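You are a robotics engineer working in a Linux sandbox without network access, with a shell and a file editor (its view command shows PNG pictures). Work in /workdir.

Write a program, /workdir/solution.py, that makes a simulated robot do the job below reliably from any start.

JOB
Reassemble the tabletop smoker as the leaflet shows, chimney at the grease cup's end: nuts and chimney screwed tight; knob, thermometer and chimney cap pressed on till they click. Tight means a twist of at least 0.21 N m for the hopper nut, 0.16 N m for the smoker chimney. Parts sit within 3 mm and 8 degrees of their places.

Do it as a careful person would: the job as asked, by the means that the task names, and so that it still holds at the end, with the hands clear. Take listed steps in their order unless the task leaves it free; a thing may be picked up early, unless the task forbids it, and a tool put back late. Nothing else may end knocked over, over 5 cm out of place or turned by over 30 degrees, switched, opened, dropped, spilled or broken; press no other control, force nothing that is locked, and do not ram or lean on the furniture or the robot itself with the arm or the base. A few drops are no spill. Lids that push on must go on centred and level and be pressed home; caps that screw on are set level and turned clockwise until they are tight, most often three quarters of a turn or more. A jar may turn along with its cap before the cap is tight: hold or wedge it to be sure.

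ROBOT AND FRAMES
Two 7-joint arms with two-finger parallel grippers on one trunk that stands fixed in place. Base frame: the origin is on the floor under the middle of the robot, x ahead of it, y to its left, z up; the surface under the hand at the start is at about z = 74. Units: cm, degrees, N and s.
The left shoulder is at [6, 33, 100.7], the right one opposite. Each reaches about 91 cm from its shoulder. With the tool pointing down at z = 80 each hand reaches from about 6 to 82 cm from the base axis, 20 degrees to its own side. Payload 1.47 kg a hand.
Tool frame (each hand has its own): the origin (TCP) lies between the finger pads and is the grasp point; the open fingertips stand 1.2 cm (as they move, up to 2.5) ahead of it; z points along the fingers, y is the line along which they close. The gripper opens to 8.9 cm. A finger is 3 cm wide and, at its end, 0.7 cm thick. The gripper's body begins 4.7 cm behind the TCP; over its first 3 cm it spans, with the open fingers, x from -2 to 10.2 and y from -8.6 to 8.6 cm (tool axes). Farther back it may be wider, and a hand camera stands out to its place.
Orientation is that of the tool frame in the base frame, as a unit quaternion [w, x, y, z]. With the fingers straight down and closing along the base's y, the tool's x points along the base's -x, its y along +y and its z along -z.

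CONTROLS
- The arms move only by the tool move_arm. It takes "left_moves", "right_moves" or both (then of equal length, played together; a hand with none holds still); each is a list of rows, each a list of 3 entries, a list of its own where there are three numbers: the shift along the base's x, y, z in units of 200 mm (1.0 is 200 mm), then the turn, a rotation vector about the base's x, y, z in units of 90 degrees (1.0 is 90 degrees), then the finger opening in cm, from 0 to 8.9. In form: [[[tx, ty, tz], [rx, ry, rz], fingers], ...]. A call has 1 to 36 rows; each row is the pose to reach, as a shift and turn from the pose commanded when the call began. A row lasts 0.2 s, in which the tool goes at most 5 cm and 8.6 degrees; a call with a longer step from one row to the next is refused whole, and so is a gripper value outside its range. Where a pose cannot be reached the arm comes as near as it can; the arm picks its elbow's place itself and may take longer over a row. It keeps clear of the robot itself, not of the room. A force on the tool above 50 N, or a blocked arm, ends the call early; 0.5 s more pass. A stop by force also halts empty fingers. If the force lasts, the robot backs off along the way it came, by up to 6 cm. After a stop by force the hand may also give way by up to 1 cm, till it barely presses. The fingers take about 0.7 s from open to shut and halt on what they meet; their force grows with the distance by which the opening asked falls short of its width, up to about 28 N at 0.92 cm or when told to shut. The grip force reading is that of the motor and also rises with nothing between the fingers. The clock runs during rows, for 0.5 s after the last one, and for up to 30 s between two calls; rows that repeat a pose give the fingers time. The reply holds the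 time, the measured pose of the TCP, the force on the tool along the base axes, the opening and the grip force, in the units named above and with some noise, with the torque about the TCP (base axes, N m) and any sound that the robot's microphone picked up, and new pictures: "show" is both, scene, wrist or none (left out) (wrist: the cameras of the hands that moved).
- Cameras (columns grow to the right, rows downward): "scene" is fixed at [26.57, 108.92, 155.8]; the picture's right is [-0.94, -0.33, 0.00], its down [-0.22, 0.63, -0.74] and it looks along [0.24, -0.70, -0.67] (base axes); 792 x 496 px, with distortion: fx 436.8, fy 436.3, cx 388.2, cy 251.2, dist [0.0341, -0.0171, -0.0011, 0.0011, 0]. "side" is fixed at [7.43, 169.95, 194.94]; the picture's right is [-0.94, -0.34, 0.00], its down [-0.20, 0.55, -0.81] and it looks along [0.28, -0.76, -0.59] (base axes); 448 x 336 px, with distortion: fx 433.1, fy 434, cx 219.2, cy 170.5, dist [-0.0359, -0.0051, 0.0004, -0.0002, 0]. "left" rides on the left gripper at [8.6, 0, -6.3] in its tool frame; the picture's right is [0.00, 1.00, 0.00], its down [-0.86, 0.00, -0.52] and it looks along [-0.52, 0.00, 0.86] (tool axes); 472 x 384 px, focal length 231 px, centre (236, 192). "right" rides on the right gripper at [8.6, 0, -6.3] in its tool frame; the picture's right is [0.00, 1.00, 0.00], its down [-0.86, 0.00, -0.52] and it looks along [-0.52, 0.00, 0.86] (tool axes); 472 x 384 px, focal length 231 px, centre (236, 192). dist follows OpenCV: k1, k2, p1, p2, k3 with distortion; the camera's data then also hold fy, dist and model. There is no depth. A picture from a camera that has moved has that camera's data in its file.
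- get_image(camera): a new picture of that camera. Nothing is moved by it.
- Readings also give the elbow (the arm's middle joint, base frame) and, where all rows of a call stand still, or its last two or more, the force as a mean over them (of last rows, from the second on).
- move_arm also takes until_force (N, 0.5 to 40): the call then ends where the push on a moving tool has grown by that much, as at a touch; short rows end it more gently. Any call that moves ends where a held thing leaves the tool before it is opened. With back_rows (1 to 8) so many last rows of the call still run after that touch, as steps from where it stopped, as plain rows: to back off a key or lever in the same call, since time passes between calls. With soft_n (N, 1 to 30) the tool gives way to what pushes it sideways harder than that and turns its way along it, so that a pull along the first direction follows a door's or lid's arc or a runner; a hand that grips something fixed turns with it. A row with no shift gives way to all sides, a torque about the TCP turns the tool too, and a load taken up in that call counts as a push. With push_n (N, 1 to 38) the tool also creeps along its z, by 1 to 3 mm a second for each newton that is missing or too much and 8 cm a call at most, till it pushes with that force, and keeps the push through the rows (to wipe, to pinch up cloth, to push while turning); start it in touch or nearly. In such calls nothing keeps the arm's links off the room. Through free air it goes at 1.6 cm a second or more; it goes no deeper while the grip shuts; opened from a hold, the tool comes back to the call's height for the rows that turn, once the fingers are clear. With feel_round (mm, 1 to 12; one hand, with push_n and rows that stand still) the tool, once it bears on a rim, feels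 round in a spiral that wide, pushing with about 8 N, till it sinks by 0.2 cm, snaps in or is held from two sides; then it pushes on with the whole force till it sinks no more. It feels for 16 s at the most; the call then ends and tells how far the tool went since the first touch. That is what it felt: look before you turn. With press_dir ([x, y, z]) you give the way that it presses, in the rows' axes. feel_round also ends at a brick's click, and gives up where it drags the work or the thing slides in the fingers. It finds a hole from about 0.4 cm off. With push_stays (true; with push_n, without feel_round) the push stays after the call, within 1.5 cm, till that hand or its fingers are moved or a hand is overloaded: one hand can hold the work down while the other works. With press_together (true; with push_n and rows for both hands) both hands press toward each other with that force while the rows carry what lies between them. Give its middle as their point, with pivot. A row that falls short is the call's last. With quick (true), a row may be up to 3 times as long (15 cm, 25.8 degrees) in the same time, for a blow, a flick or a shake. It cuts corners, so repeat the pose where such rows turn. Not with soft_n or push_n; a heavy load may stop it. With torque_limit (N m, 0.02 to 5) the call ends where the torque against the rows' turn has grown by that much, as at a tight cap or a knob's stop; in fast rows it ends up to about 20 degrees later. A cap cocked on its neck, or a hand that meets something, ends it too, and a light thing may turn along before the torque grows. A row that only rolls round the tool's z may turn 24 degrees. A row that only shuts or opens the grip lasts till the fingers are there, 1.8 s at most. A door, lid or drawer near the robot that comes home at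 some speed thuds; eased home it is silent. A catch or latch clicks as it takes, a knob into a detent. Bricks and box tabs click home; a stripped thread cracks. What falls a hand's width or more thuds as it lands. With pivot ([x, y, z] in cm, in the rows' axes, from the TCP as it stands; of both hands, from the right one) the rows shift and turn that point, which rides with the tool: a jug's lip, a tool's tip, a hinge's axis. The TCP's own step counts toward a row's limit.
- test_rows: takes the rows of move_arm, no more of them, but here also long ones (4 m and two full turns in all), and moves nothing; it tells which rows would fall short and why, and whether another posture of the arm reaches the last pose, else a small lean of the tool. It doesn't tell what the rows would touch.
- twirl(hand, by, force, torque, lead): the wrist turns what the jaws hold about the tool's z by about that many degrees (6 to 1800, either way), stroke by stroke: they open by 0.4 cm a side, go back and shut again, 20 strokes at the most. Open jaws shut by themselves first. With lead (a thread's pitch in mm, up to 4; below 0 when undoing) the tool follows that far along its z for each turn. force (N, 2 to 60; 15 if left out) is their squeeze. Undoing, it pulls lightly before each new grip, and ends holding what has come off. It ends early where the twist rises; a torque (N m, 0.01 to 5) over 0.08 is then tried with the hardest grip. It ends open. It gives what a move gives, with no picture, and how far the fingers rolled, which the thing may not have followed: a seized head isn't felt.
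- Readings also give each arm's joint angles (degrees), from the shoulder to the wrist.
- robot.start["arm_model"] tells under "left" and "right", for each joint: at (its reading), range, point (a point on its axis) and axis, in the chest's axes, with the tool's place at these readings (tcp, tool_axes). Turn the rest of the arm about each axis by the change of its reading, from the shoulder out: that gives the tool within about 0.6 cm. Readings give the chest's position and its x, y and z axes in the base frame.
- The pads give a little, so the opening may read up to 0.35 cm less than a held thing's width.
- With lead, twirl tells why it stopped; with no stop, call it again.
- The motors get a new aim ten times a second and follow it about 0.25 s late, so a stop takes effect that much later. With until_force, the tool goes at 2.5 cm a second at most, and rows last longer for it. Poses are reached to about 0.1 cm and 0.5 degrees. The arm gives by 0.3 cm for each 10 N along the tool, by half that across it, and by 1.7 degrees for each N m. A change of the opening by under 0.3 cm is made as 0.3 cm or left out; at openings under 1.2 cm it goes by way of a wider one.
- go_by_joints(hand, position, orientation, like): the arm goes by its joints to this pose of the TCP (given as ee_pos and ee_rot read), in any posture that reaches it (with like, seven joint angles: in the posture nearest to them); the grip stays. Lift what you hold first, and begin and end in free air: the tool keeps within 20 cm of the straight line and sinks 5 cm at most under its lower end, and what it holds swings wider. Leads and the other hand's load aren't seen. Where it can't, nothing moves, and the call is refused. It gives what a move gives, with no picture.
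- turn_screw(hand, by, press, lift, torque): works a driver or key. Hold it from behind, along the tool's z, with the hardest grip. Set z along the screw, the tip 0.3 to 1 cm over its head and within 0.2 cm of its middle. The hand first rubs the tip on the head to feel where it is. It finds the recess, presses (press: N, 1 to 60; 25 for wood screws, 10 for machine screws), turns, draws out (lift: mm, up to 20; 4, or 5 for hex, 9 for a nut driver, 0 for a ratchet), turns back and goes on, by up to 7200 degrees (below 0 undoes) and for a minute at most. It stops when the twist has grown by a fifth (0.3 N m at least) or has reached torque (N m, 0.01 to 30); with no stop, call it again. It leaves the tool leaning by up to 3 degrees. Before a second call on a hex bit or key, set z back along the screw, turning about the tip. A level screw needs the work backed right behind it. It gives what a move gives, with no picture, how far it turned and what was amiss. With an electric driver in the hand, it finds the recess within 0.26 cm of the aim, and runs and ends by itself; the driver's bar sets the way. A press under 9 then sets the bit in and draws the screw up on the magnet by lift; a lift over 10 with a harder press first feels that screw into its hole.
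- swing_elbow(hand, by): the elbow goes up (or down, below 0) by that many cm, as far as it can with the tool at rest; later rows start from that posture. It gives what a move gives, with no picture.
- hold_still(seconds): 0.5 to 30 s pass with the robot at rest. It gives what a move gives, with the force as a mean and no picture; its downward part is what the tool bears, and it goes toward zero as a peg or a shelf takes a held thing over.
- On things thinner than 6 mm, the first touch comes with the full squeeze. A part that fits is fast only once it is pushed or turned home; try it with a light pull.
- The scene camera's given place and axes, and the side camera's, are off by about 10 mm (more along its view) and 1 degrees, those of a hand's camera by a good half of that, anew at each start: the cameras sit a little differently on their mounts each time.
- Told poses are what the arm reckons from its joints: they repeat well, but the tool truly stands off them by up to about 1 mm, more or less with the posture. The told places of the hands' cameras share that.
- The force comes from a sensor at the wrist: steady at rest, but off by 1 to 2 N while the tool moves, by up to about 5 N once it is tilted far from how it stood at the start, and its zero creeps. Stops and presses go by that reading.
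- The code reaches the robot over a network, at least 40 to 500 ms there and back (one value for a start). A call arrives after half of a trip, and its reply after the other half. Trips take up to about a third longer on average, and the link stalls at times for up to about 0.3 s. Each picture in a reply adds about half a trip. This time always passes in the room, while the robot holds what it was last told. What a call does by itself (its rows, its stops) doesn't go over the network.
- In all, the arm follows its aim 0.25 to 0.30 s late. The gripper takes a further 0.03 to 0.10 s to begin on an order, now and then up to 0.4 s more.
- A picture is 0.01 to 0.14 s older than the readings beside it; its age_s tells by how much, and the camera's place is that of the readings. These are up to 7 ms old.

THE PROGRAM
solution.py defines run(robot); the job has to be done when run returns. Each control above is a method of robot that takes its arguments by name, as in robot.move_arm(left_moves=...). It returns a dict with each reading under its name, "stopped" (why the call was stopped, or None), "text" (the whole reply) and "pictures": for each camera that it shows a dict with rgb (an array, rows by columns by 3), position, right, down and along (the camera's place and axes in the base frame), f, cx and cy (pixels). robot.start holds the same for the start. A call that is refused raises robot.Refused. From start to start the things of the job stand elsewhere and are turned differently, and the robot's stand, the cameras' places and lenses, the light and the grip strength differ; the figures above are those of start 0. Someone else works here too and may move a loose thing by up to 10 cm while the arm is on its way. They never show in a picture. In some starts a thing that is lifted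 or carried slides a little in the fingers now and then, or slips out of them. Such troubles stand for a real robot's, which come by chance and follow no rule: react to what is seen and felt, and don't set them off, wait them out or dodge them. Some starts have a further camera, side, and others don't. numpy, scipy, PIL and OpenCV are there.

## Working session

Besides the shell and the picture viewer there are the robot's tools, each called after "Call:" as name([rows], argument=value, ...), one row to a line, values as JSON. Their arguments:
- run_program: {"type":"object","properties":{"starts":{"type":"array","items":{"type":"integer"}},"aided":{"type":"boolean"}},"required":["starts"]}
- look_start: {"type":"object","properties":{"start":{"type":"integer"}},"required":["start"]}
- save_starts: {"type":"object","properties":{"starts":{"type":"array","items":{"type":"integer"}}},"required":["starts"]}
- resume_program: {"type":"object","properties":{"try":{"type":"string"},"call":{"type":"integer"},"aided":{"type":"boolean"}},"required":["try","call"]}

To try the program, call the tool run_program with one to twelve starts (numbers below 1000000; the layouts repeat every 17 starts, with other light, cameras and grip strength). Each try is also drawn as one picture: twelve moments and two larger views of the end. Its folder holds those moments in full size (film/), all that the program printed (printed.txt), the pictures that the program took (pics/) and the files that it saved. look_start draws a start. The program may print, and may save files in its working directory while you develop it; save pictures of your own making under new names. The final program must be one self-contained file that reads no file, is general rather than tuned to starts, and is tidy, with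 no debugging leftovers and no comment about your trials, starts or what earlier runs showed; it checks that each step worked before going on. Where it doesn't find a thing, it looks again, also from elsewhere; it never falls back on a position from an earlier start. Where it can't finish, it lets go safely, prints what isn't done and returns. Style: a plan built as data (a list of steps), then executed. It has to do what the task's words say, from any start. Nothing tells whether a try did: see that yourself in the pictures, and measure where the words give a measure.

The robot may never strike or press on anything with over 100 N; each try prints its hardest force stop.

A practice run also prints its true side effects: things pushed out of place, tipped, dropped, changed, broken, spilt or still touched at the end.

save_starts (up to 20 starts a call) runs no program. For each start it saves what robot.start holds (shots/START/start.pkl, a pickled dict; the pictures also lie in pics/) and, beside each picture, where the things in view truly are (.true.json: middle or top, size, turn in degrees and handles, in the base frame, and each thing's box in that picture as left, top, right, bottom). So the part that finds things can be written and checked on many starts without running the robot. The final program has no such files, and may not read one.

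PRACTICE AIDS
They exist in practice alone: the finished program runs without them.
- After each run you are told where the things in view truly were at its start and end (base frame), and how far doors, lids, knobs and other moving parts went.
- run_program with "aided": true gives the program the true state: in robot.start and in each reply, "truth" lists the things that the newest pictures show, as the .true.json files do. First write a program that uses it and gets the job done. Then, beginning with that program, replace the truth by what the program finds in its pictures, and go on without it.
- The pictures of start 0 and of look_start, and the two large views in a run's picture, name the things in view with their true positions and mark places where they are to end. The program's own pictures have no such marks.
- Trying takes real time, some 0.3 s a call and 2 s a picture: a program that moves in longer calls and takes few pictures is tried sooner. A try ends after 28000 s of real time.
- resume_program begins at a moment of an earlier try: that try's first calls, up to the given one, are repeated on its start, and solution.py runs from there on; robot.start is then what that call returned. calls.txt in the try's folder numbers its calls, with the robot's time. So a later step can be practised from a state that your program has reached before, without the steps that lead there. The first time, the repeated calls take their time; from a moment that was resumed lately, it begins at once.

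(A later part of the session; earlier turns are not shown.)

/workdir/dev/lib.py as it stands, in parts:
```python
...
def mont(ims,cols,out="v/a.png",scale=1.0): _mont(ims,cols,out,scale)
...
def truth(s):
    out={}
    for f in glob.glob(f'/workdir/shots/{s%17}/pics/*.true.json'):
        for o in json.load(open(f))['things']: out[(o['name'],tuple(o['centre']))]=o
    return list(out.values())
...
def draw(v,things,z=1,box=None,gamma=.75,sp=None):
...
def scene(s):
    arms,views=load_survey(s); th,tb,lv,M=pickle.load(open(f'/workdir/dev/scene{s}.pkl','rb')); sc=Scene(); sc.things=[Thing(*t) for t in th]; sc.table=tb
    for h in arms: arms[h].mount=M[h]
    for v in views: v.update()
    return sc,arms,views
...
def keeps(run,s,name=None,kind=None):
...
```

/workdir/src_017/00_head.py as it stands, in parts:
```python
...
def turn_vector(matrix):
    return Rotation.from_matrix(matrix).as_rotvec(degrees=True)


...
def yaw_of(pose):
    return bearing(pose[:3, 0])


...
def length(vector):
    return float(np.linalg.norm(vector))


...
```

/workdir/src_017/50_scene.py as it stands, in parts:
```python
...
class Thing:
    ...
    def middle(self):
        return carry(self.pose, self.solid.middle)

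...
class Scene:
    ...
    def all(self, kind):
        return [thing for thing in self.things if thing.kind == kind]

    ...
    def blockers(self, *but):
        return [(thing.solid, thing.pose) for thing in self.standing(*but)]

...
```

```bash
cd /workdir; cat src/60_plan.py; cat dev/log.py dev/lib.py
```

```text
# ---------------------------------------------------------------- room to move

def box_points(low, high, spacing):
    """A grid of points on the faces of a box."""
    lines = [np.linspace(a, b, 1 + int(np.ceil((b - a) / spacing))) for a, b in zip(low, high)]
    points = np.stack(np.meshgrid(*lines), -1).reshape(-1, 3)
    return points[((points == low) | (points == high)).any(1)]


def sleeve_points(first, second, spacing):
    """Points on the skin between two rings."""
    steps = np.r_[0, np.cumsum(np.linalg.norm(np.roll(first, -1, 0) - first, axis=1))]
    marks = np.arange(0, steps[-1], spacing)
    ends = [np.stack([np.interp(marks, steps[:-1], values, period=steps[-1]) for values in ring.T], 1) for ring in (first, second)]
    return np.linspace(*ends, 1 + int(np.ceil(length(first[0] - second[0]) / spacing))).reshape(-1, 3)


def finger_points(gap):
    """Points on the outside of the fingers and their links, in the tool's frame."""
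    tip, side = fingertip(gap), gap / 2
    knuckle = [0, 3.5, -9.1] + 5.6 * turn([-28 - np.degrees(np.arcsin((side - 0.894) / 5.5)), 0, 0]) @ UP
    half = np.concatenate([
        box_points((-1.5, side + 0.4, tip - 2), (1.5, side + 0.7, tip), 0.75),
        box_points((-1.6, side + 0.4, tip - 3.9), (1.6, side + 1.1, tip - 2), 1.1),
        np.linspace(*[box_points((-1.6, y, z), (1.6, y, z), 1.6) for y, z in ((side + 1.6, tip - 4), knuckle[1:])], 10).reshape(-1, 3)])
    return np.r_[half, half * [1, -1, 1]].astype(np.float32)


# Points on the gripper's body, the plug at its back, the camera and the wrist.
BODY = np.concatenate([
    box_points((-1.6, -4.5, -4.7), (2.4, 4.5, -4.7), 1.4),
    sleeve_points(outline(-4.7, 5.2, 10.8, 1.5) + [0.45, 0, 0], outline(-10, 6.7, 10.7, 2.2) + [0.2, 0, 0], 1.2),
    sleeve_points(outline(-11, 6.9, 10.5, 2.5) + [0.15, 0, 0], outline(-15, 7.6, 9.4, 3.7), 1.4),
    sleeve_points(outline(-16.5, 7.8, 10.6, 3.8), outline(-23, 8.4, 10.6, 4.1), 2.2),
    box_points((-5.6, -1.8, -11.8), (-3.3, 1.8, -9.2), 1.3),
    box_points((-5.6, -1.8, -8.1), (-3.3, 1.8, -8.1), 0.4),
    np.linspace([3.9, 0, -11.4], [8, 0, -8.9], 12),
    carry(CAMERA, box_points((-1.4, -1.5, -3.2), (1.4, 1.5, -0.5), 1.0))]).astype(np.float32)
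JITTER = [frame(radius * heading(137.5 * k)) for k, radius in enumerate(np.linspace(0.05, 0.4, 16))]


def hand_points(gap):
    return np.r_[finger_points(gap), BODY]


def withdrawn(tools):
    """The poses moved up, square to the line along which the fingers close, till the pads are off the part."""
    result, closing = tools.copy(), tools[..., :3, 1]
    result[..., :3, 3] += 2.5 * unit(UP - closing * closing[..., 2:])
    return result


def effort(arm, tools, width, slack, rise, relief, own=None):
    """How hard it is to come down from `rise` to each pose, with the fingers wider by `slack`, and to close them to
    `width`; `own` is the relief of the part to be gripped."""
    tilts = np.degrees(np.arccos(np.clip(-tools[..., 2, 2], -1, 1)))
    cost = np.maximum(arm.strain(tools), arm.strain(tools + frame(rise * UP) - np.eye(4)))
    cost += tilts / 20 + 0.25 * (tilts > 6) + 0.3 * arm.parked
    within, tip = np.isfinite(cost), fingertip(width)
    tools = tools[within]
    pad, points = box_points((-1.5, width / 2 + 0.1, tip), (1.5, width / 2 + 0.6, tip), 0.5), hand_points(width + slack)
    rear = points[:, 2] < tip - 4
    fingers = relief.depths(tools, np.r_[points[~rear], pad, pad * [1, -1, 1]].astype(np.float32))
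    body = relief.depths(tools, points[rear])
    free = (np.maximum(fingers, body)[Relief.EXACT] < -0.1) & (relief.forearm_depth(arm, tools) < 0)
    if own:
        entries = np.where(np.abs(tools[:, 2:3, 1:2]) > 0.33, withdrawn(tools), tools)
        free[free] = np.maximum(own.depths(entries[free], points), own.depths(tools[free], points[rear]))[Relief.EXACT] < 0
    risk, tight = np.zeros(len(tools)), free & (body[Relief.CLOSE] > -0.1)
    for shift in JITTER:
        risk[tight] += (relief.depths(shift @ tools[tight], points[rear])[Relief.EXACT] > 0) / len(JITTER)
        tight &= risk < 0.5
    cost[within] += np.where(free & (risk < 0.5), 3 * ramp(fingers[Relief.CLOSE], -0.2, 0.3) + ramp(fingers[Relief.NEAR], -0.2, 0.5)
                             + 3 * ramp(body[Relief.NEAR], -1.5, 0.5) + 2 * (body[Relief.CLOSE] > -0.1) + 30 * risk, np.inf)
    return cost


def flight(arm, goal, opening, relief, step, angle):
    """Poses that lead the hand and its load over everything on the table, as near above the goal as there is room."""
    body = np.r_[hand_points(arm.gap), hand_points(opening)]
    if arm.load:
        body = np.r_[body, carry(arm.load.hold, arm.load.solid.surface_points(400)[0]).astype(np.float32)]
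    path = np.array([arm.pose] + [pose for pose, _ in arm.between([goal], step, angle)])
    apart = np.abs(np.subtract.outer(*[np.arange(len(path))] * 2))
    from_ends = np.linalg.norm(path[:, None, :2, 3] - path[[0, -1], :2, 3], axis=2).min(1)
    floor = TABLE + np.minimum(from_ends, 2.5 if arm.load else 11) - (path[:, 2, :3] @ body.T).min(1)
    for _ in range(3):
        depths = np.maximum(relief.depths(path, body)[Relief.FAR] + 1.5, relief.forearm_depth(arm, path) + 1)
        needs = (path[:, 2, 3] + depths - 2.5 * np.maximum(apart - 1, 0)).max(1)
        path[:, 2, 3] = np.max([path[:, 2, 3], needs, floor], 0)
        path = np.array([arm.within_reach(pose) for pose in path])
    return [path[0]] * 2 * int(path[0][2, 3] > arm.pose[2, 3] + 1) + list(path[1:])


def camera_at(x, y, z, roll, pitch):
    """The tool pose that puts the camera there; with a pitch it looks toward the bearing `roll`."""
    return frame([x, y, z], tool_axes(roll, pitch - CAMERA_PITCH) @ CAMERA[:3, :3]) @ inverse(CAMERA)


def viewpoint(arms, relief, point, views):
    """An arm and a pose from which its camera looks down at a point, from another side than in these views."""
    aims = np.array(list(itertools.product(range(0, 360, 20), (0, 12, 24, 36, 48), (26, 32, 40))))
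    eyes = np.array([point + distance * turn([0, 0, roll]) @ turn([0, -pitch, 0]) @ UP for roll, pitch, distance in aims])
    tools = np.array([camera_at(*eye, roll, pitch) for eye, (roll, pitch, _) in zip(eyes, aims)])
    costs = np.array([effort(arm, tools, WIDE, 0, 0, relief) + 2 * arm.parked for arm in arms]) + (aims[:, 1] + aims[:, 2]) / 8
    costs += sum(6 * ramp(np.linalg.norm(eyes - view.eye, axis=1), 12, 0) for view in views)
    k, n = np.unravel_index(costs.argmin(), costs.shape)
    return arms[k], tools[n] if np.isfinite(costs[k, n]) else None


# ---------------------------------------------------------------- grips

Pinch = namedtuple("Pinch", "width centre tools costs")
Move = namedtuple("Move", "cost arm pinch grip opening goal")
PITCHES = [0] + [k * angle for angle in (8, 14, 20, 25, 30, 35, 40, 46, 52, 58) for k in SIGNS]
ALL_ROUND, ALONG_X, ALONG_Y = tuple(range(0, 360, 20)), (90, 270), (0, 180)
HOVER, OPEN_BY, LET_GO_BY, SQUEEZE = 6.0, 1.6, 0.7, 1.3


def pinch(width, low, high, yaws=ALL_ROUND, x=0.0, leans=(0,), rest=UPRIGHT, cost=0.0, tilt_cost=0.0):
    """Tool poses in a part's frame whose pads hold the stretch from low to high; at yaw 0 they close along y."""
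    pad = box_points((-1.5, 0, fingertip(width) - 3.5), (1.5, 0, fingertip(width)), 0.1)
    tools, costs = [], []
    for pitch in PITCHES:
        points = pad @ tool_axes(0, pitch).T
        height = low - points[:, 2].min()
        tool = frame([-points[points[:, 2] + height < high, 0].mean(), 0, height], tool_axes(0, pitch))
        for yaw, lean in itertools.product(yaws, leans):
            leaning = frame((high - width / 2) * UP, turn([lean, 0, 0])) @ at(z=width / 2 - high)
            tools.append(inverse(rest) @ at(x, yaw=yaw) @ leaning @ tool)
            costs.append(cost + tilt_cost * np.hypot(pitch, lean))
    return Pinch(width, carry(inverse(rest), [x, 0, (low + high) / 2]), np.array(tools), np.array(costs))


GRIPS = {
    "knob": [pinch(2.95, 0.35, 1.8)],
    "fan": [pinch(2.0, 3.2, 5.6, ALONG_Y), pinch(5.55, 3.2, 5.6, ALONG_X, cost=1.5)],
    "motor": [pinch(4.0, 2.15, 4.3, ALONG_X), pinch(3.8, 2.3, 4.5, ALONG_Y, cost=0.5)],
    "auger": [pinch(2.48, low, 1.25, ALONG_Y, x, cost=abs(x) / 3 + low + 0.7) for x in (0, -1.1, 1.1, -2.2, 2.2) for low in (-0.7, -0.3)],
    "hopper": [pinch(0.28, 6.7, 9.1, ALONG_X, x) for x in (5.35, -5.35)],
    "nut": [pinch(2.9, 0.3, 1.45)],
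    "guard": [pinch(0.39, 0.65, 2.4, ALONG_X), pinch(3.2, 0.65, 2.4, ALONG_Y, cost=2)],
    "cover": [pinch(2.33, 1.15, 2.9)],
    "cup": [pinch(4.35, 3.0, 4.8)],
    "pot": [pinch(5.58, 1.6, 3.6)],
    "plate": [pinch(1.0, 2.3, 3.9)],
    "baffle": [pinch(0.39, 5.1, 6.25, ALONG_Y), pinch(4.0, 5.1, 6.25, ALONG_X, cost=2)],
    "pan": [pinch(0.39, 0.55, 1.8, ALONG_Y), pinch(6.0, 0.55, 1.8, ALONG_X, cost=2)],
    "grate": [pinch(0.39, 0.7, 2.4, ALONG_X), pinch(3.4, 0.7, 2.4, ALONG_Y, cost=2)],
    "hood": [pinch(1.36, 8.4, 10.66, ALONG_Y, leans=PITCHES, tilt_cost=0.18)],
    "thermometer": [pinch(4.2, 2.7, 3.7)],
    "chimney": [pinch(3.6, 4.0, 6.5)],
    "cap": [pinch(1.97, 1.3, 2.36)],
}
# The flanks by which a fallen part can be held at any angle: their distance, the stretch of height that they span,
# the ways of closing on them, half their breadth, and how far they lie off the part's middle.
Flanks = namedtuple("Flanks", "width low high yaws breadth aside", defaults=(ALL_ROUND, 0.0, 0.0))
FLANKS = {
    "knob": [Flanks(2.95, 0.1, 1.5)],
    "fan": [Flanks(5.55, 0.6, 5.0, ALONG_X, 0.8)],
    "motor": [Flanks(4.62, 0.1, 1.7, ALONG_X, 2.0), Flanks(5.02, 0.1, 1.7, ALONG_Y, 1.8)],
    "nut": [Flanks(2.9, 0.4, 1.4)],
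    "guard": [Flanks(7.45, 0.0, 0.3, ALONG_Y, 1.2)],
    "cup": [Flanks(4.35, 0.5, 4.5)],
    "pot": [Flanks(5.58, 0.3, 3.4)],
    "plate": [Flanks(4.86, 0.0, 0.32)],
    "baffle": [Flanks(4.0, 5.1, 6.2, ALONG_X, 0.1)] + [Flanks(0.2, 0.4, 4.0, ALONG_Y, 5.5, k * 4.86) for k in SIGNS],
    "thermometer": [Flanks(4.2, 2.8, 3.6)],
    "chimney": [Flanks(3.6, 1.0, 6.3)],
    "cap": [Flanks(5.22, 0.0, 0.12), Flanks(1.97, 1.4, 2.3)],
}


def swivel(flanks, pose, step):
    """Tool poses, every `step` degrees about the closing axis, that come from above to the flanks of a part."""
    width, low, high, yaws, breadth, aside = flanks
    centre = np.array([0, aside, (low + high) / 2])
    turns = np.array([at(*centre, yaw) for yaw in (range(0, 360, 2 * step) if yaws is ALL_ROUND else yaws)])
    marks = np.mgrid[-breadth:breadth + 0.01:0.2, 0:1, low:high + 0.01:0.1].reshape(3, -1).T - centre * UP
    tips = np.array([[x, 0, z] for x in np.arange(-2.3, 2.4, 0.575) for z in np.r_[-4:-1.5, -1.2:1.3:0.4]])
    shifts = np.array([frame(tip - fingertip(width) * UP) for tip in tips])
    tools, costs = [], []
    for pitch in range(-180, 180, step):
        spots = marks @ tool_axes(0, pitch) - tips[:, None]
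        held = ((np.abs(spots[..., 0]) < 1.35) & (spots[..., 2] < -0.2) & (spots[..., 2] > -3.4)).sum(1)
        share = np.minimum(held / min(len(marks), 20 + 50 * breadth), 1)
        firsts, firm = turns @ frame([0, 0, 0], tool_axes(0, pitch)), share > 0.55
        firsts = firsts[((pose @ firsts)[:, 2, 2] < -0.4) & (np.abs((pose @ firsts)[:, 2, 1]) < 0.33)]
        tools.append((firsts[:, None] @ shifts[firm]).reshape(-1, 4, 4))
        costs.append(np.tile(4 * (1 - share[firm]) + np.linalg.norm(tips[firm], axis=1) / 4, len(firsts)))
    return Pinch(width, centre, np.concatenate(tools), np.concatenate(costs))


class Router:
    """Chooses the arm and the grip for a part, and a place on the table to change them."""

    def __init__(self, scene, arms, thing):
        self.scene, self.arms, self.thing = scene, arms, thing
        self.relief, self.lying = Relief(scene.blockers(thing)), tilt_of(thing.plain_pose) > 70
        self.hands, self.slacks, self.taking = [], [], []
        if thing.holder:
            self.add(thing.holder, thing.pinch._replace(tools=thing.grip[None], costs=np.zeros(1)), [0.0], [OPEN_BY])
        else:
            self.own = Relief([(thing.solid, thing.pose)])
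        for arm, grips in itertools.product(arms, GRIPS[thing.kind]):
            self.add(arm, grips, *self.reaching(arm, grips))
        for step, count, needed in ((10, 1500, self.lying), (2, 60, True)):
            if needed and not thing.holder and (min(self.taking) > 8 or step == 10):
                for arm, flanks in itertools.product(arms, FLANKS.get(thing.kind, [])):
                    grips = swivel(flanks, thing.plain_pose, step)
                    costs, slacks = self.reaching(arm, grips)
                    best = np.argsort(costs + grips.costs)[:min(count, np.isfinite(costs).sum())]
                    self.add(arm, grips._replace(tools=grips.tools[best], costs=grips.costs[best]), costs[best], slacks[best])
        self.taking = np.array(self.taking)
        self.columns = [(arm, grips, tool) for arm, grips in self.hands for tool in grips.tools]
        self.costs = np.concatenate([grips.costs for _, grips in self.hands])

    def add(self, arm, grips, costs, slacks):
        """Each arm and grip is a column, with the cost of getting the part into the hand that way."""
        self.hands.append((arm, grips))
        self.taking += list(costs)
        self.slacks += list(slacks)

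    def reaching(self, arm, grips):
        """What it costs to take the part with each of these grips, and how much wider the fingers open for it."""
        if self.thing.holder:
            return np.full(len(grips.tools), np.inf), np.full(len(grips.tools), OPEN_BY)
        tools = self.thing.plain_pose @ grips.tools
        wide, narrow = (effort(arm, tools, grips.width, slack, 1, self.relief, self.own) for slack in (OPEN_BY, LET_GO_BY))
        costs = np.minimum(wide, narrow + 2)
        for failed in self.thing.shunned:
            costs += 4 * ramp(np.linalg.norm((grips.tools - failed)[:, :3] * [3, 3, 3, 1], axis=(1, 2)), 3, 0)
        return costs, np.where(wide < narrow + 2, OPEN_BY, LET_GO_BY)

    def efforts(self, poses, slack, rise):
        """One row for each pose of the part, one column for each arm and grip."""
        return np.concatenate([effort(arm, np.array(poses)[:, None] @ grips.tools, grips.width, slack, rise, self.relief)
                               for arm, grips in self.hands], 1)

    def cheapest(self, costs, goals):
        row, column = np.unravel_index(costs.argmin(), costs.shape)
        return self.move(costs[row, column], column, goals[row])

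    def move(self, cost, column, goal):
        arm, grips, tool = self.columns[column]
        return Move(cost, arm, grips, tool, grips.width + self.slacks[column], goal)

    def spots(self, rest):
        """Free places on the table for the part, in this way of resting."""
        radius = np.linalg.norm(carry(rest, self.thing.solid.vertices)[:, :2], axis=1).max()
        free = (self.relief.maps[Relief.EXACT] <= TABLE).reshape(self.relief.size).astype(np.uint8)
        corners = (self.scene.table - WORKSPACE[0]) / Relief.CELL
        free &= cv2.fillPoly(np.zeros_like(free), [corners[:, ::-1].astype(np.int32)], 1)
        room = cv2.distanceTransform(free, cv2.DIST_L2, 5)[::8, ::8] * Relief.CELL - radius
        cells = np.argwhere(room > min(1.5, room.max() - 0.1))
        places = WORKSPACE[0] + 8 * Relief.CELL * cells
        reach = np.array([np.linalg.norm(places - arm.shoulder[:2], axis=1) for arm in self.arms])
        order = np.argsort(np.abs(reach - 48).min(0) / 4 + reach.max(0) / 6 - np.minimum(room[tuple(cells.T)], 7))
        chosen = []
        for place in places[order]:
            if len(chosen) < 14 and all(length(place - other) > 7 for other in chosen):
                chosen.append(place)
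        return np.array([at(*place, self.scene.level, yaw) @ rest for place in chosen
                         for yaw in range(0, 360, 20 if self.thing.kind != "hood" else 30)])

    def distances(self, spots):
        return np.linalg.norm(spots[:, :2, 3] - self.thing.pose[:2, 3], axis=1) / 40

    def righting(self):
        """The move that turns a fallen part upright, or else on its side, and puts it on a free spot."""
        solid, taking, options = self.thing.solid, self.taking + self.costs, []
        pitches = np.arange(-60, 61, 10)
        puts = np.array([frame([0, 0, 0], tool_axes(0, pitch)) for pitch in pitches])
        columns = np.flatnonzero(np.isfinite(taking))
        if not len(columns):
            return Move(np.inf, *[None] * 5)
        poses = puts[:, None] @ np.linalg.inv([self.columns[k][2] for k in columns])
        lowest = (poses[..., 2, :3] @ solid.vertices.T).min(-1) + poses[..., 2, 3]
        room = (puts[:, 2, :3] @ hand_points(self.columns[columns[0]][1].width).T).min(1)[:, None] - lowest
        tilts = np.degrees(np.arccos(np.clip(poses[..., 2, 2], -1, 1)))
        steady = tilts < 0.75 * tipping_angle(solid)
        costs = taking[columns] + np.where(steady, 2 * (tilts > 3) + tilts / 10, 12 + np.abs(tilts - 89) / 4)
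        costs += np.where(room > 0.2, 2 * ramp(room, 0.6, 0.2) + np.abs(pitches[:, None]) / 20, np.inf)
        for k, n in zip(*np.unravel_index(np.argsort(costs, None)[:12], costs.shape)):
            arm, grips, tool = self.columns[columns[n]]
            spots = self.spots(resting(solid, at(yaw=180 - bearing(poses[k, n, :3, 2])) @ poses[k, n]))
            total = costs[k, n] + self.distances(spots) + effort(arm, spots @ tool, grips.width, OPEN_BY, HOVER, self.relief)
            if not steady[k, n]:
                again = np.array([frame(spot[:3, 3] * [1, 1, 0] + (TABLE + 4) * UP, tool_axes(bearing(-spot[:3, 2]), 55)) for spot in spots])
                total += np.min([effort(other, again, grips.width, OPEN_BY, HOVER, self.relief) for other in self.arms], 0)
            options.append(self.move(total.min(), columns[n], spots[total.argmin()]))
        return min(options, key=score_of)

    def aside(self):
        """The move that puts the part on a free spot within easy reach."""
        if self.lying:
            return self.righting()
        spots = self.spots(RESTS[self.thing.kind][0][0])
        return self.cheapest(self.taking + self.efforts(spots, OPEN_BY, HOVER), spots)

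    def route(self, goals, rise):
        """The move to one of the goals, or else to a spot on the table from which they are reached."""
        if self.lying:
            return self.righting()
        taking, putting = self.taking, self.efforts(goals, LET_GO_BY, rise) + self.costs
        move = self.cheapest(taking + putting, goals)
        if move.cost > 6:
            spots = self.spots(RESTS[self.thing.kind][0][0])
            there = self.efforts(spots, OPEN_BY, HOVER)
            onward = (there + putting.min(0)).min(1)
            move = min(move, self.cheapest(taking + there + (onward + self.distances(spots) + 4)[:, None], spots), key=score_of)
        return move

    def poke(self):
        """The arm and the pose in which shut fingertips touch the middle of the part's top."""
        top = self.thing.solid.vertices[:, 2].max()
        tools = self.thing.plain_pose @ pinch(0, top, top + 0.15).tools
        costs = np.array([effort(arm, tools, 0, 0, HOVER, self.relief) for arm in self.arms])
        if np.isinf(costs.min()):
            raise Trouble(f"no arm can press on the {self.thing.kind}")
        k, n = np.unravel_index(costs.argmin(), costs.shape)
        return self.arms[k], tools[n]

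    def stroke(self):
        """The arm, the pose from which it turns the part clockwise, and the angle for which it has room."""
        grips, options = GRIPS[self.thing.kind][0], []
        turns = np.array([at(*self.thing.pose[:3, 3], yaw=-angle) for angle in range(0, 360, 10)])
        tools = turns[:, None] @ grips.tools[::len(ALL_ROUND)]
        for arm in self.arms:
            worst = costs = effort(arm, tools, grips.width, LET_GO_BY, 3, self.relief)
            for count in range(1, 19):
                worst = np.maximum(worst, np.roll(costs, -count, 0))
                if count > 3:
                    best = np.unravel_index(worst.argmin(), worst.shape)
                    options.append((worst[best] + 40 / (count - 1), arm, tools[best], 10 * (count - 1)))
        cost, *choice = min(options, key=score_of)
        if np.isinf(cost):
            raise Trouble(f"no arm can turn the {self.thing.kind}")
        return choice


# ---- development only
import pickle as _pk, time as _time, sys as _sys
class _Log:
    def __init__(s,r):
        s._r=r; s.start=r.start; s.Refused=r.Refused; s._f=open('log.pkl','wb'); s._t=open('log.txt','w'); s._n=0; s._dump('start',{},r.start); s._t0=_time.time()
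    def _dump(s,name,k,d):
        e=dict(d); e['pictures']={c:{**p,'rgb':cv2.imencode('.png',p['rgb'])[1]} for c,p in d.get('pictures',{}).items() if s._n<0}
        _pk.dump((name,k,e),s._f); s._f.flush()
    def note(s,*a):
        s._t.write('# '+' '.join(str(x) for x in a)+'\n'); s._t.flush()
    def keep(s,name,job,thing=None,views=(),host=None):
        T=job.scene.things
        _pk.dump(('keep',name,dict(n=s._n,things=[(t.kind,t.pose,t.seated) for t in T],thing=T.index(thing) if thing in T else None,host=T.index(host) if host in T else None,hold=thing.hold if thing is not None and thing.grip is not None else None,flags=[(t.lost,t.askew,t.holder and t.holder.side) for t in T],
          table=job.scene.table,level=job.scene.level,arms={a.side:(a.mount,a.wood) for a in job.arms},views=[(v.arm.side,v.tool,v.gap,v.told,v.focal,v.centre,cv2.imencode('.png',v.rgb)[1]) for v in views])),s._f); s._f.flush()
    def __getattr__(s,name):
        def call(**k):
            s._n+=1
            try: d=getattr(s._r,name)(**k)
            except s.Refused as e:
                s._t.write(f'{s._n} {name} REFUSED {e}\n'); _pk.dump((name,k,str(e)),s._f); raise
            s._dump(name,k,d)
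            h=k.get('hand') or k.get('camera') or ('left' if 'left_moves' in k else 'right' if 'right_moves' in k else '')
            o='right' if h=='left' else 'left' if h else 'zzz'
            txt=' | '.join(l.replace(h+'_','') for l in d['text'].split('\n') if not l.startswith((o+'_',o+' joints','chest',h+' joints',h+'_elbow',h+'_ee_rot')))
            kk={a:(len(b) if a.endswith('moves') else b) for a,b in k.items()}
            s._t.write(f'{s._n} [{_time.time()-s._t0:.0f}] {name} {kk} {txt}\n'); s._t.flush()
            return d
        return call
_persist=Job.persist
def _p(self,action):
    try: _persist(self,action)
    except Trouble as t:
        print('GAVE UP',t); LOG.note('GAVEUP',t); self.free_hands()
    except Exception:
        import traceback
        print('CRASH',traceback.format_exc()[-900:]); LOG.note('CRASH',traceback.format_exc()[-900:]); self.free_hands()
Job.persist=_p
ATTEMPTS=4
_run=run
def run(robot):
    global LOG
    LOG=_Log(robot); c=_time.process_time()
    np.set_printoptions(suppress=True,linewidth=200)
    try: _run(LOG)
    finally: print('real %.0f cpu %.0f'%(_time.time()-LOG._t0,_time.process_time()-c))
import glob,time,pickle
for f in sorted(glob.glob('/workdir/src/[0-8]*.py')): exec(compile(open(f).read(),f,'exec'))
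from tools.logs import read,decode
def survey(s):
    return sorted(glob.glob(f'/workdir/runs/01[2-9]_start{s}')+glob.glob(f'/workdir/runs/0[2-9]?_start{s}'))[:1] or glob.glob(f'/workdir/runs/009_start{s}') + glob.glob(f'/workdir/runs/01[01]_start{s}')
class LOG:
    notes=[]; loud=False
    def note(*a):
        LOG.notes.append(a)
        if LOG.loud: print(*a)
    def keep(*a): pass
np.set_printoptions(suppress=True,linewidth=200)
from tools.mont import mont as _mont
def mont(ims,cols,out="v/a.png",scale=1.0): _mont(ims,cols,out,scale)
import json
def truth(s):
    out={}
    for f in glob.glob(f'/workdir/shots/{s%17}/pics/*.true.json'):
        for o in json.load(open(f))['things']: out[(o['name'],tuple(o['centre']))]=o
    return list(out.values())
KIND={'pellet auger':'auger','auger motor':'motor','draft fan':'fan','small pellet hopper':'hopper','hopper guard':'guard','hopper cover':'cover','fire pot':'pot','burn plate':'plate','heat baffle':'baffle','small drip pan':'pan','half grate':'grate','grease cup':'cup','smoker hood':'hood','control knob':'knob','hopper nut':'nut'}
class FakeRobot:
    def __init__(s,d): s.start=d
def load_survey(s,path=None):
    L=read(path or survey(s)[0]); rb=FakeRobot(L[0][2]); arms={h:Arm(rb,h) for h in('left','right')}; views=[]
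    for n,k,d in L:
        if n=='keep': break
        for h in arms:
            if h in d['pictures']: arms[h].read(decode(d)); views.append(View(arms[h]))
    try: M=pickle.load(open('/workdir/dev/mounts.pkl','rb'))
    except: M={}
    for h,a in arms.items():
        vs=[v for v in views if v.arm is a]
        a.mount=mount_from_features(vs)
        for v in vs: v.update()
        a.wood=wood_tone(vs)
    return arms,views
def draw(v,things,z=1,box=None,gamma=.75,sp=None):
    lo,hi=(np.array([0,0]),np.array([472,384])) if box is None else box
    im=cv2.resize((255*(v.rgb[lo[1]:hi[1],lo[0]:hi[0],::-1]/255.)**gamma).astype(np.uint8),None,fx=z,fy=z,interpolation=cv2.INTER_CUBIC)
    for k,(S,pose) in enumerate(things):
        P,D=S.outline_points(carry(inverse(pose),v.eye),sp or length(v.eye-pose[:3,3])/60/z)
        if not len(P): continue
        P=carry(pose,P); P=P[v.shows(P,[t for j,t in enumerate(things) if j!=k])]
        for p in (v.pixels(P)-lo+.5)*z-.5: cv2.circle(im,tuple(np.round(p).astype(int).tolist()),0,(0,255,0),-1)
    return im
def crop(v,S,pose,size=160,others=()):
    uv=v.pixels(carry(pose,S.vertices)); lo=np.maximum(uv.min(0)-8,0).astype(int); hi=np.minimum(uv.max(0)+8,[472,384]).astype(int)
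    if (hi-lo).min()<8: return np.zeros((8,8,3),np.uint8)
    return draw(v,[(S,pose),*others],size/(hi-lo).max(),(lo,hi))
def scene(s):
    arms,views=load_survey(s); th,tb,lv,M=pickle.load(open(f'/workdir/dev/scene{s}.pkl','rb')); sc=Scene(); sc.things=[Thing(*t) for t in th]; sc.table=tb
    for h in arms: arms[h].mount=M[h]
    for v in views: v.update()
    return sc,arms,views
class _A: pass
class Keep: pass
def keeps(run,s,name=None,kind=None):
    out=[]
    for n,k,d in read(glob.glob(f'/workdir/runs/{run}_start{s}*')[0] if not glob.glob(f'/workdir/runs/{run}_start{s}') else f'/workdir/runs/{run}_start{s}'):
        if n!='keep' or (name and k not in name.split(',')): continue
        if kind and (d['thing'] is None or d['things'][d['thing']][0]!=kind): continue
        K=Keep(); K.name=k; K.n=d['n']; K.s=s; K.hold=d['hold']; sc=K.scene=Scene(); sc.table=d['table']; sc.level=d['level']
        for kd,p,f in d['things']: t=Thing(kd,p); t.seated=f; sc.things.append(t)
        K.thing=None if d['thing'] is None else sc.things[d['thing']]; K.host=None if d['host'] is None else sc.things[d['host']]
        K.arms={}
        for h,(m,w) in d['arms'].items(): a=K.arms[h]=_A(); a.mount=m; a.wood=w; a.side=h
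        K.views=[]
        for h,tool,gap,told,f,c,png in d['views']:
            v=View.__new__(View); v.arm=K.arms[h]; v.tool=tool; v.gap=gap; v.told=told; v.focal=f; v.centre=c; v.rgb=cv2.imdecode(png,1); v.update(); K.views.append(v)
        out.append(K)
    return out
def cropb(v,S,pose,size=400,others=(),plain=False,pad=10):
    uv=v.pixels(carry(pose,S.vertices)); lo=np.maximum(uv.min(0)-pad,0).astype(int); hi=np.minimum(uv.max(0)+pad,[472,384]).astype(int)
    if (hi-lo).min()<8: return np.zeros((8,8,3),np.uint8)
    z=size/(hi-lo).max(); im=draw(v,[],z,(lo,hi),gamma=.65)
    if not plain:
        for S2,p2 in [(S,pose),*others]:
            P,_=S2.outline_points(carry(inverse(p2),v.eye),length(v.eye-pose[:3,3])/231*7/z); P=carry(p2,P); P=P[v.shows(P)]
            for p in (v.pixels(P)-lo+.5)*z-.5: cv2.rectangle(im,tuple(np.floor(p).astype(int).tolist()),tuple((np.floor(p)+1).astype(int).tolist()),(0,255,0),-1)
    return im

def plan_scene(s):
    import os
    rb=FakeRobot(pickle.load(open(f'/workdir/shots/{s%17}/start.pkl','rb'))); arms=[Arm(rb,h) for h in('left','right')]
    th,tb,lv,M=pickle.load(open(f'/workdir/dev/scene{s}.pkl','rb')); sc=Scene(); sc.things=[Thing(*t) for t in th]; sc.table=tb
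    return sc,arms
```

```bash
cd /workdir; cat tools/tab.py; grep '^#' runs/017_start50/log.txt | head -40 | cut -c1-330
```

```text
import sys,glob,re,collections
run=sys.argv[1]; key=sys.argv[2]; D=collections.defaultdict(list)
for f in sorted(glob.glob(f'/workdir/runs/{run}_start*/log.txt'),key=lambda f:int(re.search(r'start(\d+)',f)[1])):
    s=re.search(r'start(\d+)',f)[1]; kind=None
    for l in open(f):
        m=re.match(r'# take (\w+)',l)
        if m: kind=m[1]
        m=re.search(key,l)
        if m: D[kind].append((s+':' if '-s' in sys.argv else '')+'/'.join(re.sub(r'\s+',' ',g or '').strip() for g in m.groups()))
for k,v in D.items(): print(k,' | '.join(v))
# FOUND [('hood', 0.7), ('smoker', 0.54)]
# FOUND [('guard', 0.8), ('pan', 0.61), ('grate', 0.59), ('stand', 0.58), ('cover', 0.6), ('grate', 0.55), ('hopper', 0.53), ('baffle', 0.6), ('cradle', 0.31)]
# FOUND [('leaflet', 0.43)]
# FOUND [('nut', 0.55), ('nut', 0.55), ('cap', 0.55), ('chimney', np.float64(0.55)), ('knob', 0.56), ('thermometer', 0.39), ('fan', 0.37), ('motor', 0.25), ('pot', 0.24), ('cup', 0.21)]
# FOUND [('auger', 0.27)]
# FOUND [('hood', 0.7), ('smoker', 0.54)]
# FOUND [('guard', 0.8), ('baffle', 0.65), ('pan', 0.63), ('grate', 0.59), ('stand', 0.58), ('cover', 0.6), ('grate', 0.55), ('hopper', 0.53), ('cradle', 0.31)]
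# FOUND [('leaflet', 0.44)]
# FOUND [('cap', 0.55), ('nut', 0.55), ('nut', 0.55), ('chimney', np.float64(0.55)), ('knob', 0.56), ('thermometer', 0.39), ('fan', 0.37), ('motor', 0.25), ('pot', 0.24), ('cup', 0.21)]
# FOUND [('auger', 0.29)]
# FOUND [('hood', 0.7), ('smoker', 0.54)]
# FOUND [('guard', 0.8), ('baffle', 0.65), ('pan', 0.63), ('grate', 0.59), ('stand', 0.58), ('cover', 0.6), ('grate', 0.55), ('hopper', 0.53), ('cradle', 0.31)]
# FOUND [('leaflet', 0.44)]
# FOUND [('cap', 0.55), ('nut', 0.55), ('nut', 0.55), ('chimney', np.float64(0.55)), ('knob', 0.56), ('thermometer', 0.39), ('fan', 0.37), ('motor', 0.25), ('pot', 0.24), ('cup', 0.21)]
# FOUND [('auger', 0.29)]
# HEMMED ['grate', 'thermometer']
# take grate right tilt 58 cost 9.7
# OTHERS []
# REFINE grate score 0.70 moved [-0.02 -0.01 -0.08] at [ 92.63 -38.13  75.2 ] tilt 0
# gap 0.39 of 0.39 force [-0.4   0.12  0.59]
# SLIDE grate 0 [ 0.01 -0.04  0.06] [ 0.   0.1 -0. ] 0.82 
# DOWN grate short -0.03 tilt 58 [ 84. -39.]
# take thermometer right tilt 32 cost 8.7
# OTHERS [(0.5, 0)]
# REFINE thermometer score 0.49 moved [-0.06  0.05 -0.02] at [83.95 -5.12 76.  ] tilt 0
# gap 4.21 of 4.20 force [-0.65  0.11 -0.33]
# SLIDE thermometer 0 [-0.05  0.08  0.03] [ 0. -0.  0.] 0.65 
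# DOWN thermometer short 0.14 tilt 32 [ 40. -55.]
# take knob right tilt 0 cost 1.1
# OTHERS [(0.67, 0)]
# REFINE knob score 0.65 moved [-0.06 -0.18 -0.02] at [ 38.19 -61.1   74.93] tilt 0
# gap 2.99 of 2.95 force [-0.61  0.45  0.  ]
# SLIDE knob 0 [-0.03 -0.02  0.01] [-0. -0.  0.] 0.74 
# HOST smoker edges 0.54 [ 0.09 -0.01  0.  ] tilt 0
# SEAT knob short 0.08 [-0.1  0.1  0.4]
# PRESS knob 30 True 0.03
# take fan right tilt 0 cost 2.5
# OTHERS [(0.2, 0)]
# REFINE fan score 0.26 moved [ 0.19 -0.76  0.  ] at [ 43.03 -22.98  76.86] tilt 0
# TROUBLE the fan is not where it was
```

```bash
cd /workdir; grep '^#' runs/017_start34/log.txt | grep -n -A12 'take hood' | head -40| cut -c1-260; echo; grep '^#' runs/017_start46/log.txt | grep -A40 'take chimney' | head -40 | cut -c1-200
```

```text
198:# take hood left tilt 38 cost 12.5
199-# OTHERS []
200-# REFINE hood score 0.66 moved [ 0.02 -0.04 -0.02] at [87.65 59.47 79.54] tilt 0
201-# gap 1.39 of 1.36 force [ 1.47 -0.92  0.38]
202-# TROUBLE the hood slipped out of the fingers
203-# FIND cap [(0.67, array([36. , 35.9, 74. ]), 0, False)]
204-# CHECK hood 0.08 [ 0.71 -0.16  0.  ] [0.  0.  0.6]
205-# FIND hood [(0.0, array([60.6, 18.9, 86.8]), 0, False), (0.15, array([57.4, 12.4, 88.5]), 2, True), (0.15, array([58.3, 14. , 86.9]), 0, True), (0.15, array([60. , 18.2, 84.3]), 4, True)]
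206-# CHECK hood 0.08 [ 0.71 -0.16  0.  ] [0.  0.  0.6]
207-# FIND hood [(0.0, array([60.6, 18.9, 86.8]), 0, False), (0.17, array([58.3, 12.9, 86.9]), 0, True), (0.16, array([57.8, 13.6, 87.7]), 1, True), (0.15, array([60. , 18.2, 84.3]), 4, True)]
208-# CHECK hood 0.08 [ 0.71 -0.16  0.  ] [0.  0.  0.6]
209-# FIND hood [(0.0, array([60.6, 18.9, 86.8]), 0, False), (0.12, array([55. ,  3.3, 90.4]), 8, True), (0.1, array([66.3, -0.9, 89.4]), 5, True), (0.15, array([60. , 18.2, 84.3]), 4, True)]
210-# CHECK hood 0.09 [ 0.65 -0.47  0.  ] [ 0.   0.  -0.1]

# take chimney left tilt 60 cost 7.5
# OTHERS [(np.float64(0.62), 90), (np.float64(0.34), 90)]
# REFINE chimney score 0.60 moved [ 0.01  0.01 -0.03] at [44.01 43.33 75.83] tilt 90
# gap 3.59 of 3.60 force [-1.05 -0.86  0.71]
# SLIDE chimney 0 [0.13 0.03 0.06] [-0.  0.  0.] 0.73 
# DOWN chimney short 0.00 tilt 30 [52. 41.]
# take chimney left tilt 0 cost 1.8
# OTHERS [(0.55, 0)]
# REFINE chimney score 0.55 moved [ 0.03 -0.02 -0.02] at [52.03 40.98 78.26] tilt 0
# gap 3.59 of 3.60 force [ 0.1  -0.13 -0.19]
# SLIDE chimney 0 [ 0.02  0.01 -0.03] [-0. -0.  0.] 0.67 
# HOST hood edges 0.71 [0.05 0.01 0.02] tilt 0
# SEAT chimney short 1.17 [ 0.2 -0.3 -1.2]
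# SLIDE chimney 0 [ 0.04 -0.01 -0.03] [0. 0. 0.] 0.63 
# SEARCH chimney look_again short 1.20 [-0.04  0.01]
# TOUCH [0. 0.] 1.36
# SEARCH chimney feel_round short 0.26 [ 0.31 -0.14]
# SCREW chimney left span 170 tilt 0 high 0.26
# TROUBLE the fingers met something on their way down to the chimney
# SCREW chimney left span 170 tilt 0 high 0.26
# TROUBLE the fingers met something on their way down to the chimney
# SCREW chimney left span 170 tilt 0 high 0.26
# TROUBLE the fingers met something on their way down to the chimney
# SCREW chimney left span 170 tilt 0 high 0.26
# TROUBLE the fingers met something on their way down to the chimney
# GAVEUP the fingers met something on their way down to the chimney
# take cap left tilt 14 cost 2.5
# OTHERS [(0.77, 0)]
# REFINE cap score 0.78 moved [-0.01 -0.04 -0.01] at [46.25 55.17 75.22] tilt 0
# gap 1.99 of 1.97 force [ 0.1  -0.58  0.53]
# SLIDE cap 0 [-0.01  0.    0.02] [-0.  0.  0.] 0.71 
# HOST chimney edges 0.62 [-0.12 -0.04  0.  ] tilt 15
# SEAT cap short 0.96 [ 0.1 -0.7  0.4]
# SLIDE cap 0 [-0.02 -0.01  0.06] [ 0.  0. -0.] 0.72 
# SEARCH cap look_again short 0.97 [0.03 0.01]
# TOUCH [0. 0.] 0.96
# SEARCH cap feel_round short 0.90 [-0.06  0.04]
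# PRESS cap 30 True 1.01
```

```bash
cd /workdir; export OMP_NUM_THREADS=1 OPENBLAS_NUM_THREADS=1; cat > dev/t1.py <<'E'
from dev.lib import *
K=keeps('017',50,'survey')[0]
for h,a in K.arms.items(): print(h,a.mount[:3,3].round(2),turn_vector(a.mount[:3,:3]).round(2),a.wood)
print(K.scene.table,K.scene.level,len(K.views))
T=truth(50)
for t in K.scene.things:
    c=[o for o in T if KIND.get(o['name'])==t.kind]
    d=min([length(np.array(o['centre'][:2])-t.middle[:2]) for o in c],default=-1)
    print(t.kind,t.middle.round(1),round(d,2))
ims=[draw(v,K.scene.blockers()) for v in [K.views[i] for i in (1,2,3,9,10,11)]]
mont(ims,3)
E
python -m dev.t1
```

```text
left [-0.22 -0.45  0.35] [ 0.07 -0.33 -0.59] [4.9411554 4.8751974 4.694254 ]
right [-0.01  0.49 -0.43] [ 0.41 -0.08 -0.13] [5.0720043 4.9698133 4.7549686]
[[ 35.  -69.5]
 [111.  -69.5]
 [111.   65.5]
 [ 35.   65.5]] 74.07834109092191 17
hood [87.3 45.  79.7] 0.07
smoker [64.9 -2.2 83.3] -1
guard [ 67.3 -55.2  75.3] 0.08
baffle [43.7 35.9 77.2] 0.09
pan [60.  40.9 75. ] 0.06
grate [ 86.4 -58.6  75.3] 0.09
stand [ 83.6 -19.1  75.3] -1
cover [ 51.  -55.4  75.8] 0.08
grate [ 92.7 -38.1  75.3] 0.15
hopper [ 59.8 -38.7  78.6] 0.07
cradle [ 43.5 -23.4  75.2] -1
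leaflet [44.4 10.9 89.3] -1
cap [60.3 58.7 75.3] -1
nut [ 41.  -48.2  74.8] 11.94
nut [ 42.3 -36.3  74.8] 0.04
chimney [42.9 58.  75.9] -1
knob [ 38.2 -60.9  75. ] 0.19
thermometer [84.  -5.2 76. ] -1
fan [ 42.8 -22.2  76.9] 37.63
motor [ 93.4 -20.8  76.3] 51.07
pot [90.5  1.  75.9] 46.87
cup [90.5 14.7 76.5] 42.59
auger [90.8 -7.7 76.5] 49.87
```

View /workdir/v/a.png

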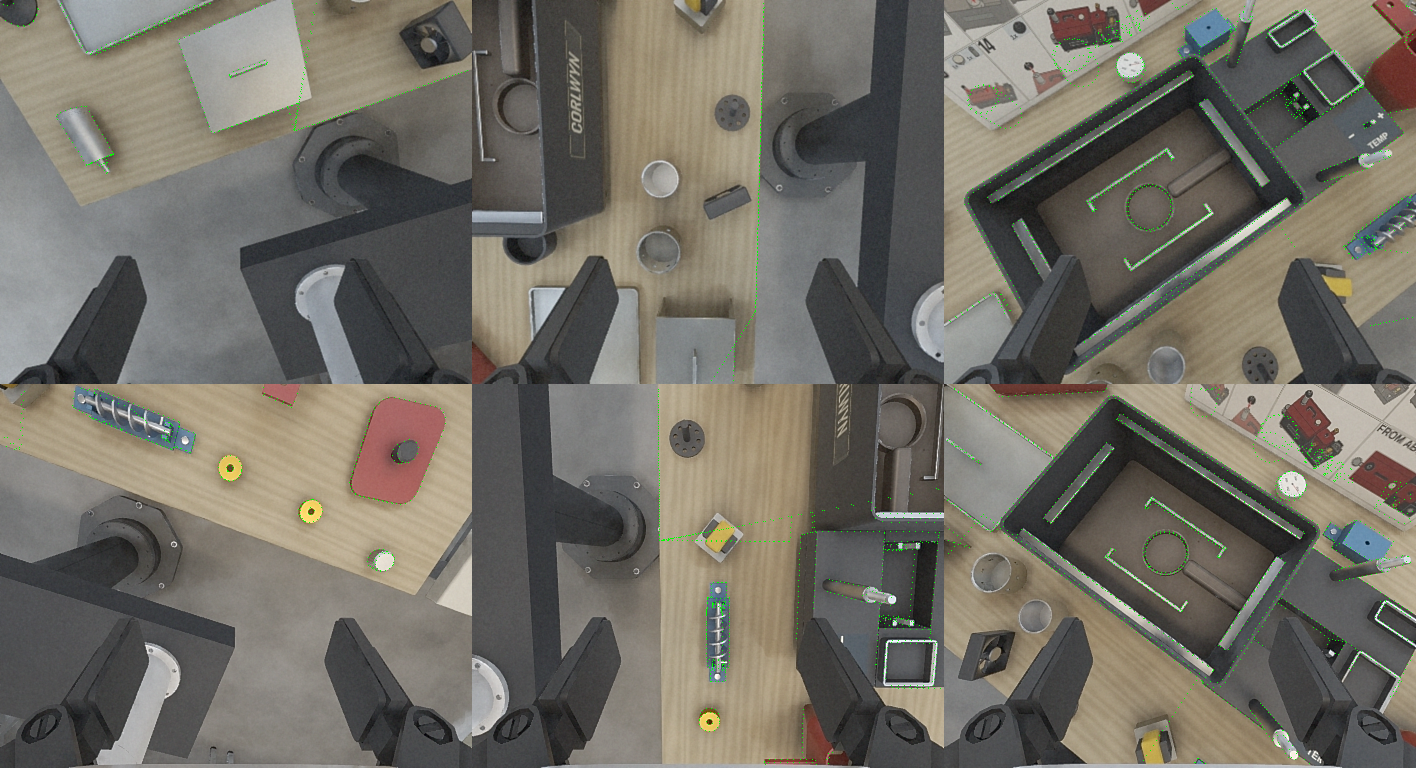

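```bash
cd /workdir; export OMP_NUM_THREADS=1 OPENBLAS_NUM_THREADS=1; cat > dev/t1.py <<'E'
from dev.lib import *
import os,re
for d in sorted(glob.glob('runs/01[5-7]_start*')):
    m=re.match(r'runs/(\d+)_start(\d+)$',d)
    if not m: continue
    try: K=keeps(m[1],int(m[2]),'survey')[0]
    except Exception as e: print(d,'none'); continue
    sm=K.scene.all('smoker')[0]; L=K.scene.all('leaflet'); st=K.scene.all('stand')
    f=[l for l in open(d+'/log.txt') if "FOUND [('leaflet" in l]
    print(d[5:],sm.pose[:2,3].round(1),[(l.pose[:2,3].round(1),round(yaw_of(l.pose))) for l in L],f[-1][20:26] if f else None,K.scene.table.min(0),K.scene.table.max(0),len(K.views))
E
python -m dev.t1; cat dev/det2.py
```

```text
runs/015_start0 none
runs/016_start0 none
017_start34 [60.  18.9] [(array([85.3, 15.1]), -2)]  0.58) [ 30.5 -55. ] [106.5  80.5] 16
017_start36 [64.9 19.1] [(array([88.6, 14.4]), 3)]  0.59) [ 34.834984 -55.16501 ] [111.65414   80.871864] 16
017_start37 [65.  9.] [(array([90.9,  1.2]), 0)]  0.51) [ 35.5 -64.5] [111.   70.5] 16
017_start39 [50. 19.] [(array([73. , 15.5]), 0)]  0.56) [ 20. -55.] [96.5 80.5] 16
017_start40 [55.  9.] [(array([80.6,  3.6]), -1)]  0.51) [ 25.5 -65. ] [101.5  71. ] 16
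017_start41 [55.  13.9] [(array([81.,  5.]), -1)]  0.57) [ 25.000015 -60.      ] [101.5      75.49997] 16
017_start42 [60. 14.] [(array([83.1,  6.6]), -1)]  0.57) [ 30. -60.] [106.5  75.5] 16
017_start45 [59.9  9. ] [(array([85.8,  0.9]), 0)]  0.61) [ 30. -65.] [106.5  70.5] 16
017_start46 [70. 19.] [(array([95.5, 13.1]), -1)]  0.48) [ 40. -55.] [112.5  80. ] 16
017_start47 [50.1 19. ] [(array([74.5, 10.8]), 3)]  0.55) [ 20.5 -55.5] [97.  80.5] 16
017_start49 [55.  9.] [(array([79.3,  1.7]), 2)]  0.64) [ 25.500015 -64.99999 ] [101.5      70.49998] 16
017_start50 [65.   3.9] [(array([35.2, 11. ]), 0)]  0.44) [ 35.  -69.5] [111.   65.5] 17
from dev.lib import *
import sys
def do(run,s):
    t=time.time(); K=keeps(run,s,'survey')[0]; views=K.views[:16] if '-a' not in sys.argv else K.views; sc=Scene(); LOG.notes=[]; ok=sc.survey(views); t1=time.time()
    scores=[x for n in LOG.notes if n[0]=='FOUND' for x in n[1]]
    sc.adjust(views,list(K.arms.values()))
    errs=[]
    for o in truth(s):
        k=KIND[o['name']]; ts=sc.all(k)
        if not ts: errs.append((k,np.array([99.,99]),0)); continue
        th=min(ts,key=lambda t:length(t.middle[:2]-o['centre'][:2])); e=th.middle[:2]-o['centre'][:2]; per=RESTS[k][0][1]
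        ey=wrap(yaw_of(th.pose)-o['yaw'],180) if per else 0
        errs.append((k,e,ey))
    sm=sc.all('smoker')[0].pose
    print(s,len(K.views),'%.0f+%.0fs'%(t1-t,time.time()-t1),ok,'lvl %.2f'%sc.level,'BAD',[(k,e.round(1).tolist(),round(y)) for k,e,y in errs if length(e)>.25 or abs(y)>2],
      'weak',[x for x in scores if x[1]<.42],flush=True)
    pickle.dump(([(t.kind,t.pose) for t in sc.things],sc.table,sc.level,{h:a.mount for h,a in K.arms.items()}),open(f'/workdir/dev/scene{s}.pkl','wb'))
if __name__=='__main__':
    for s in [int(a) for a in sys.argv[2:] if a[0]!='-']: do(sys.argv[1],s)
```

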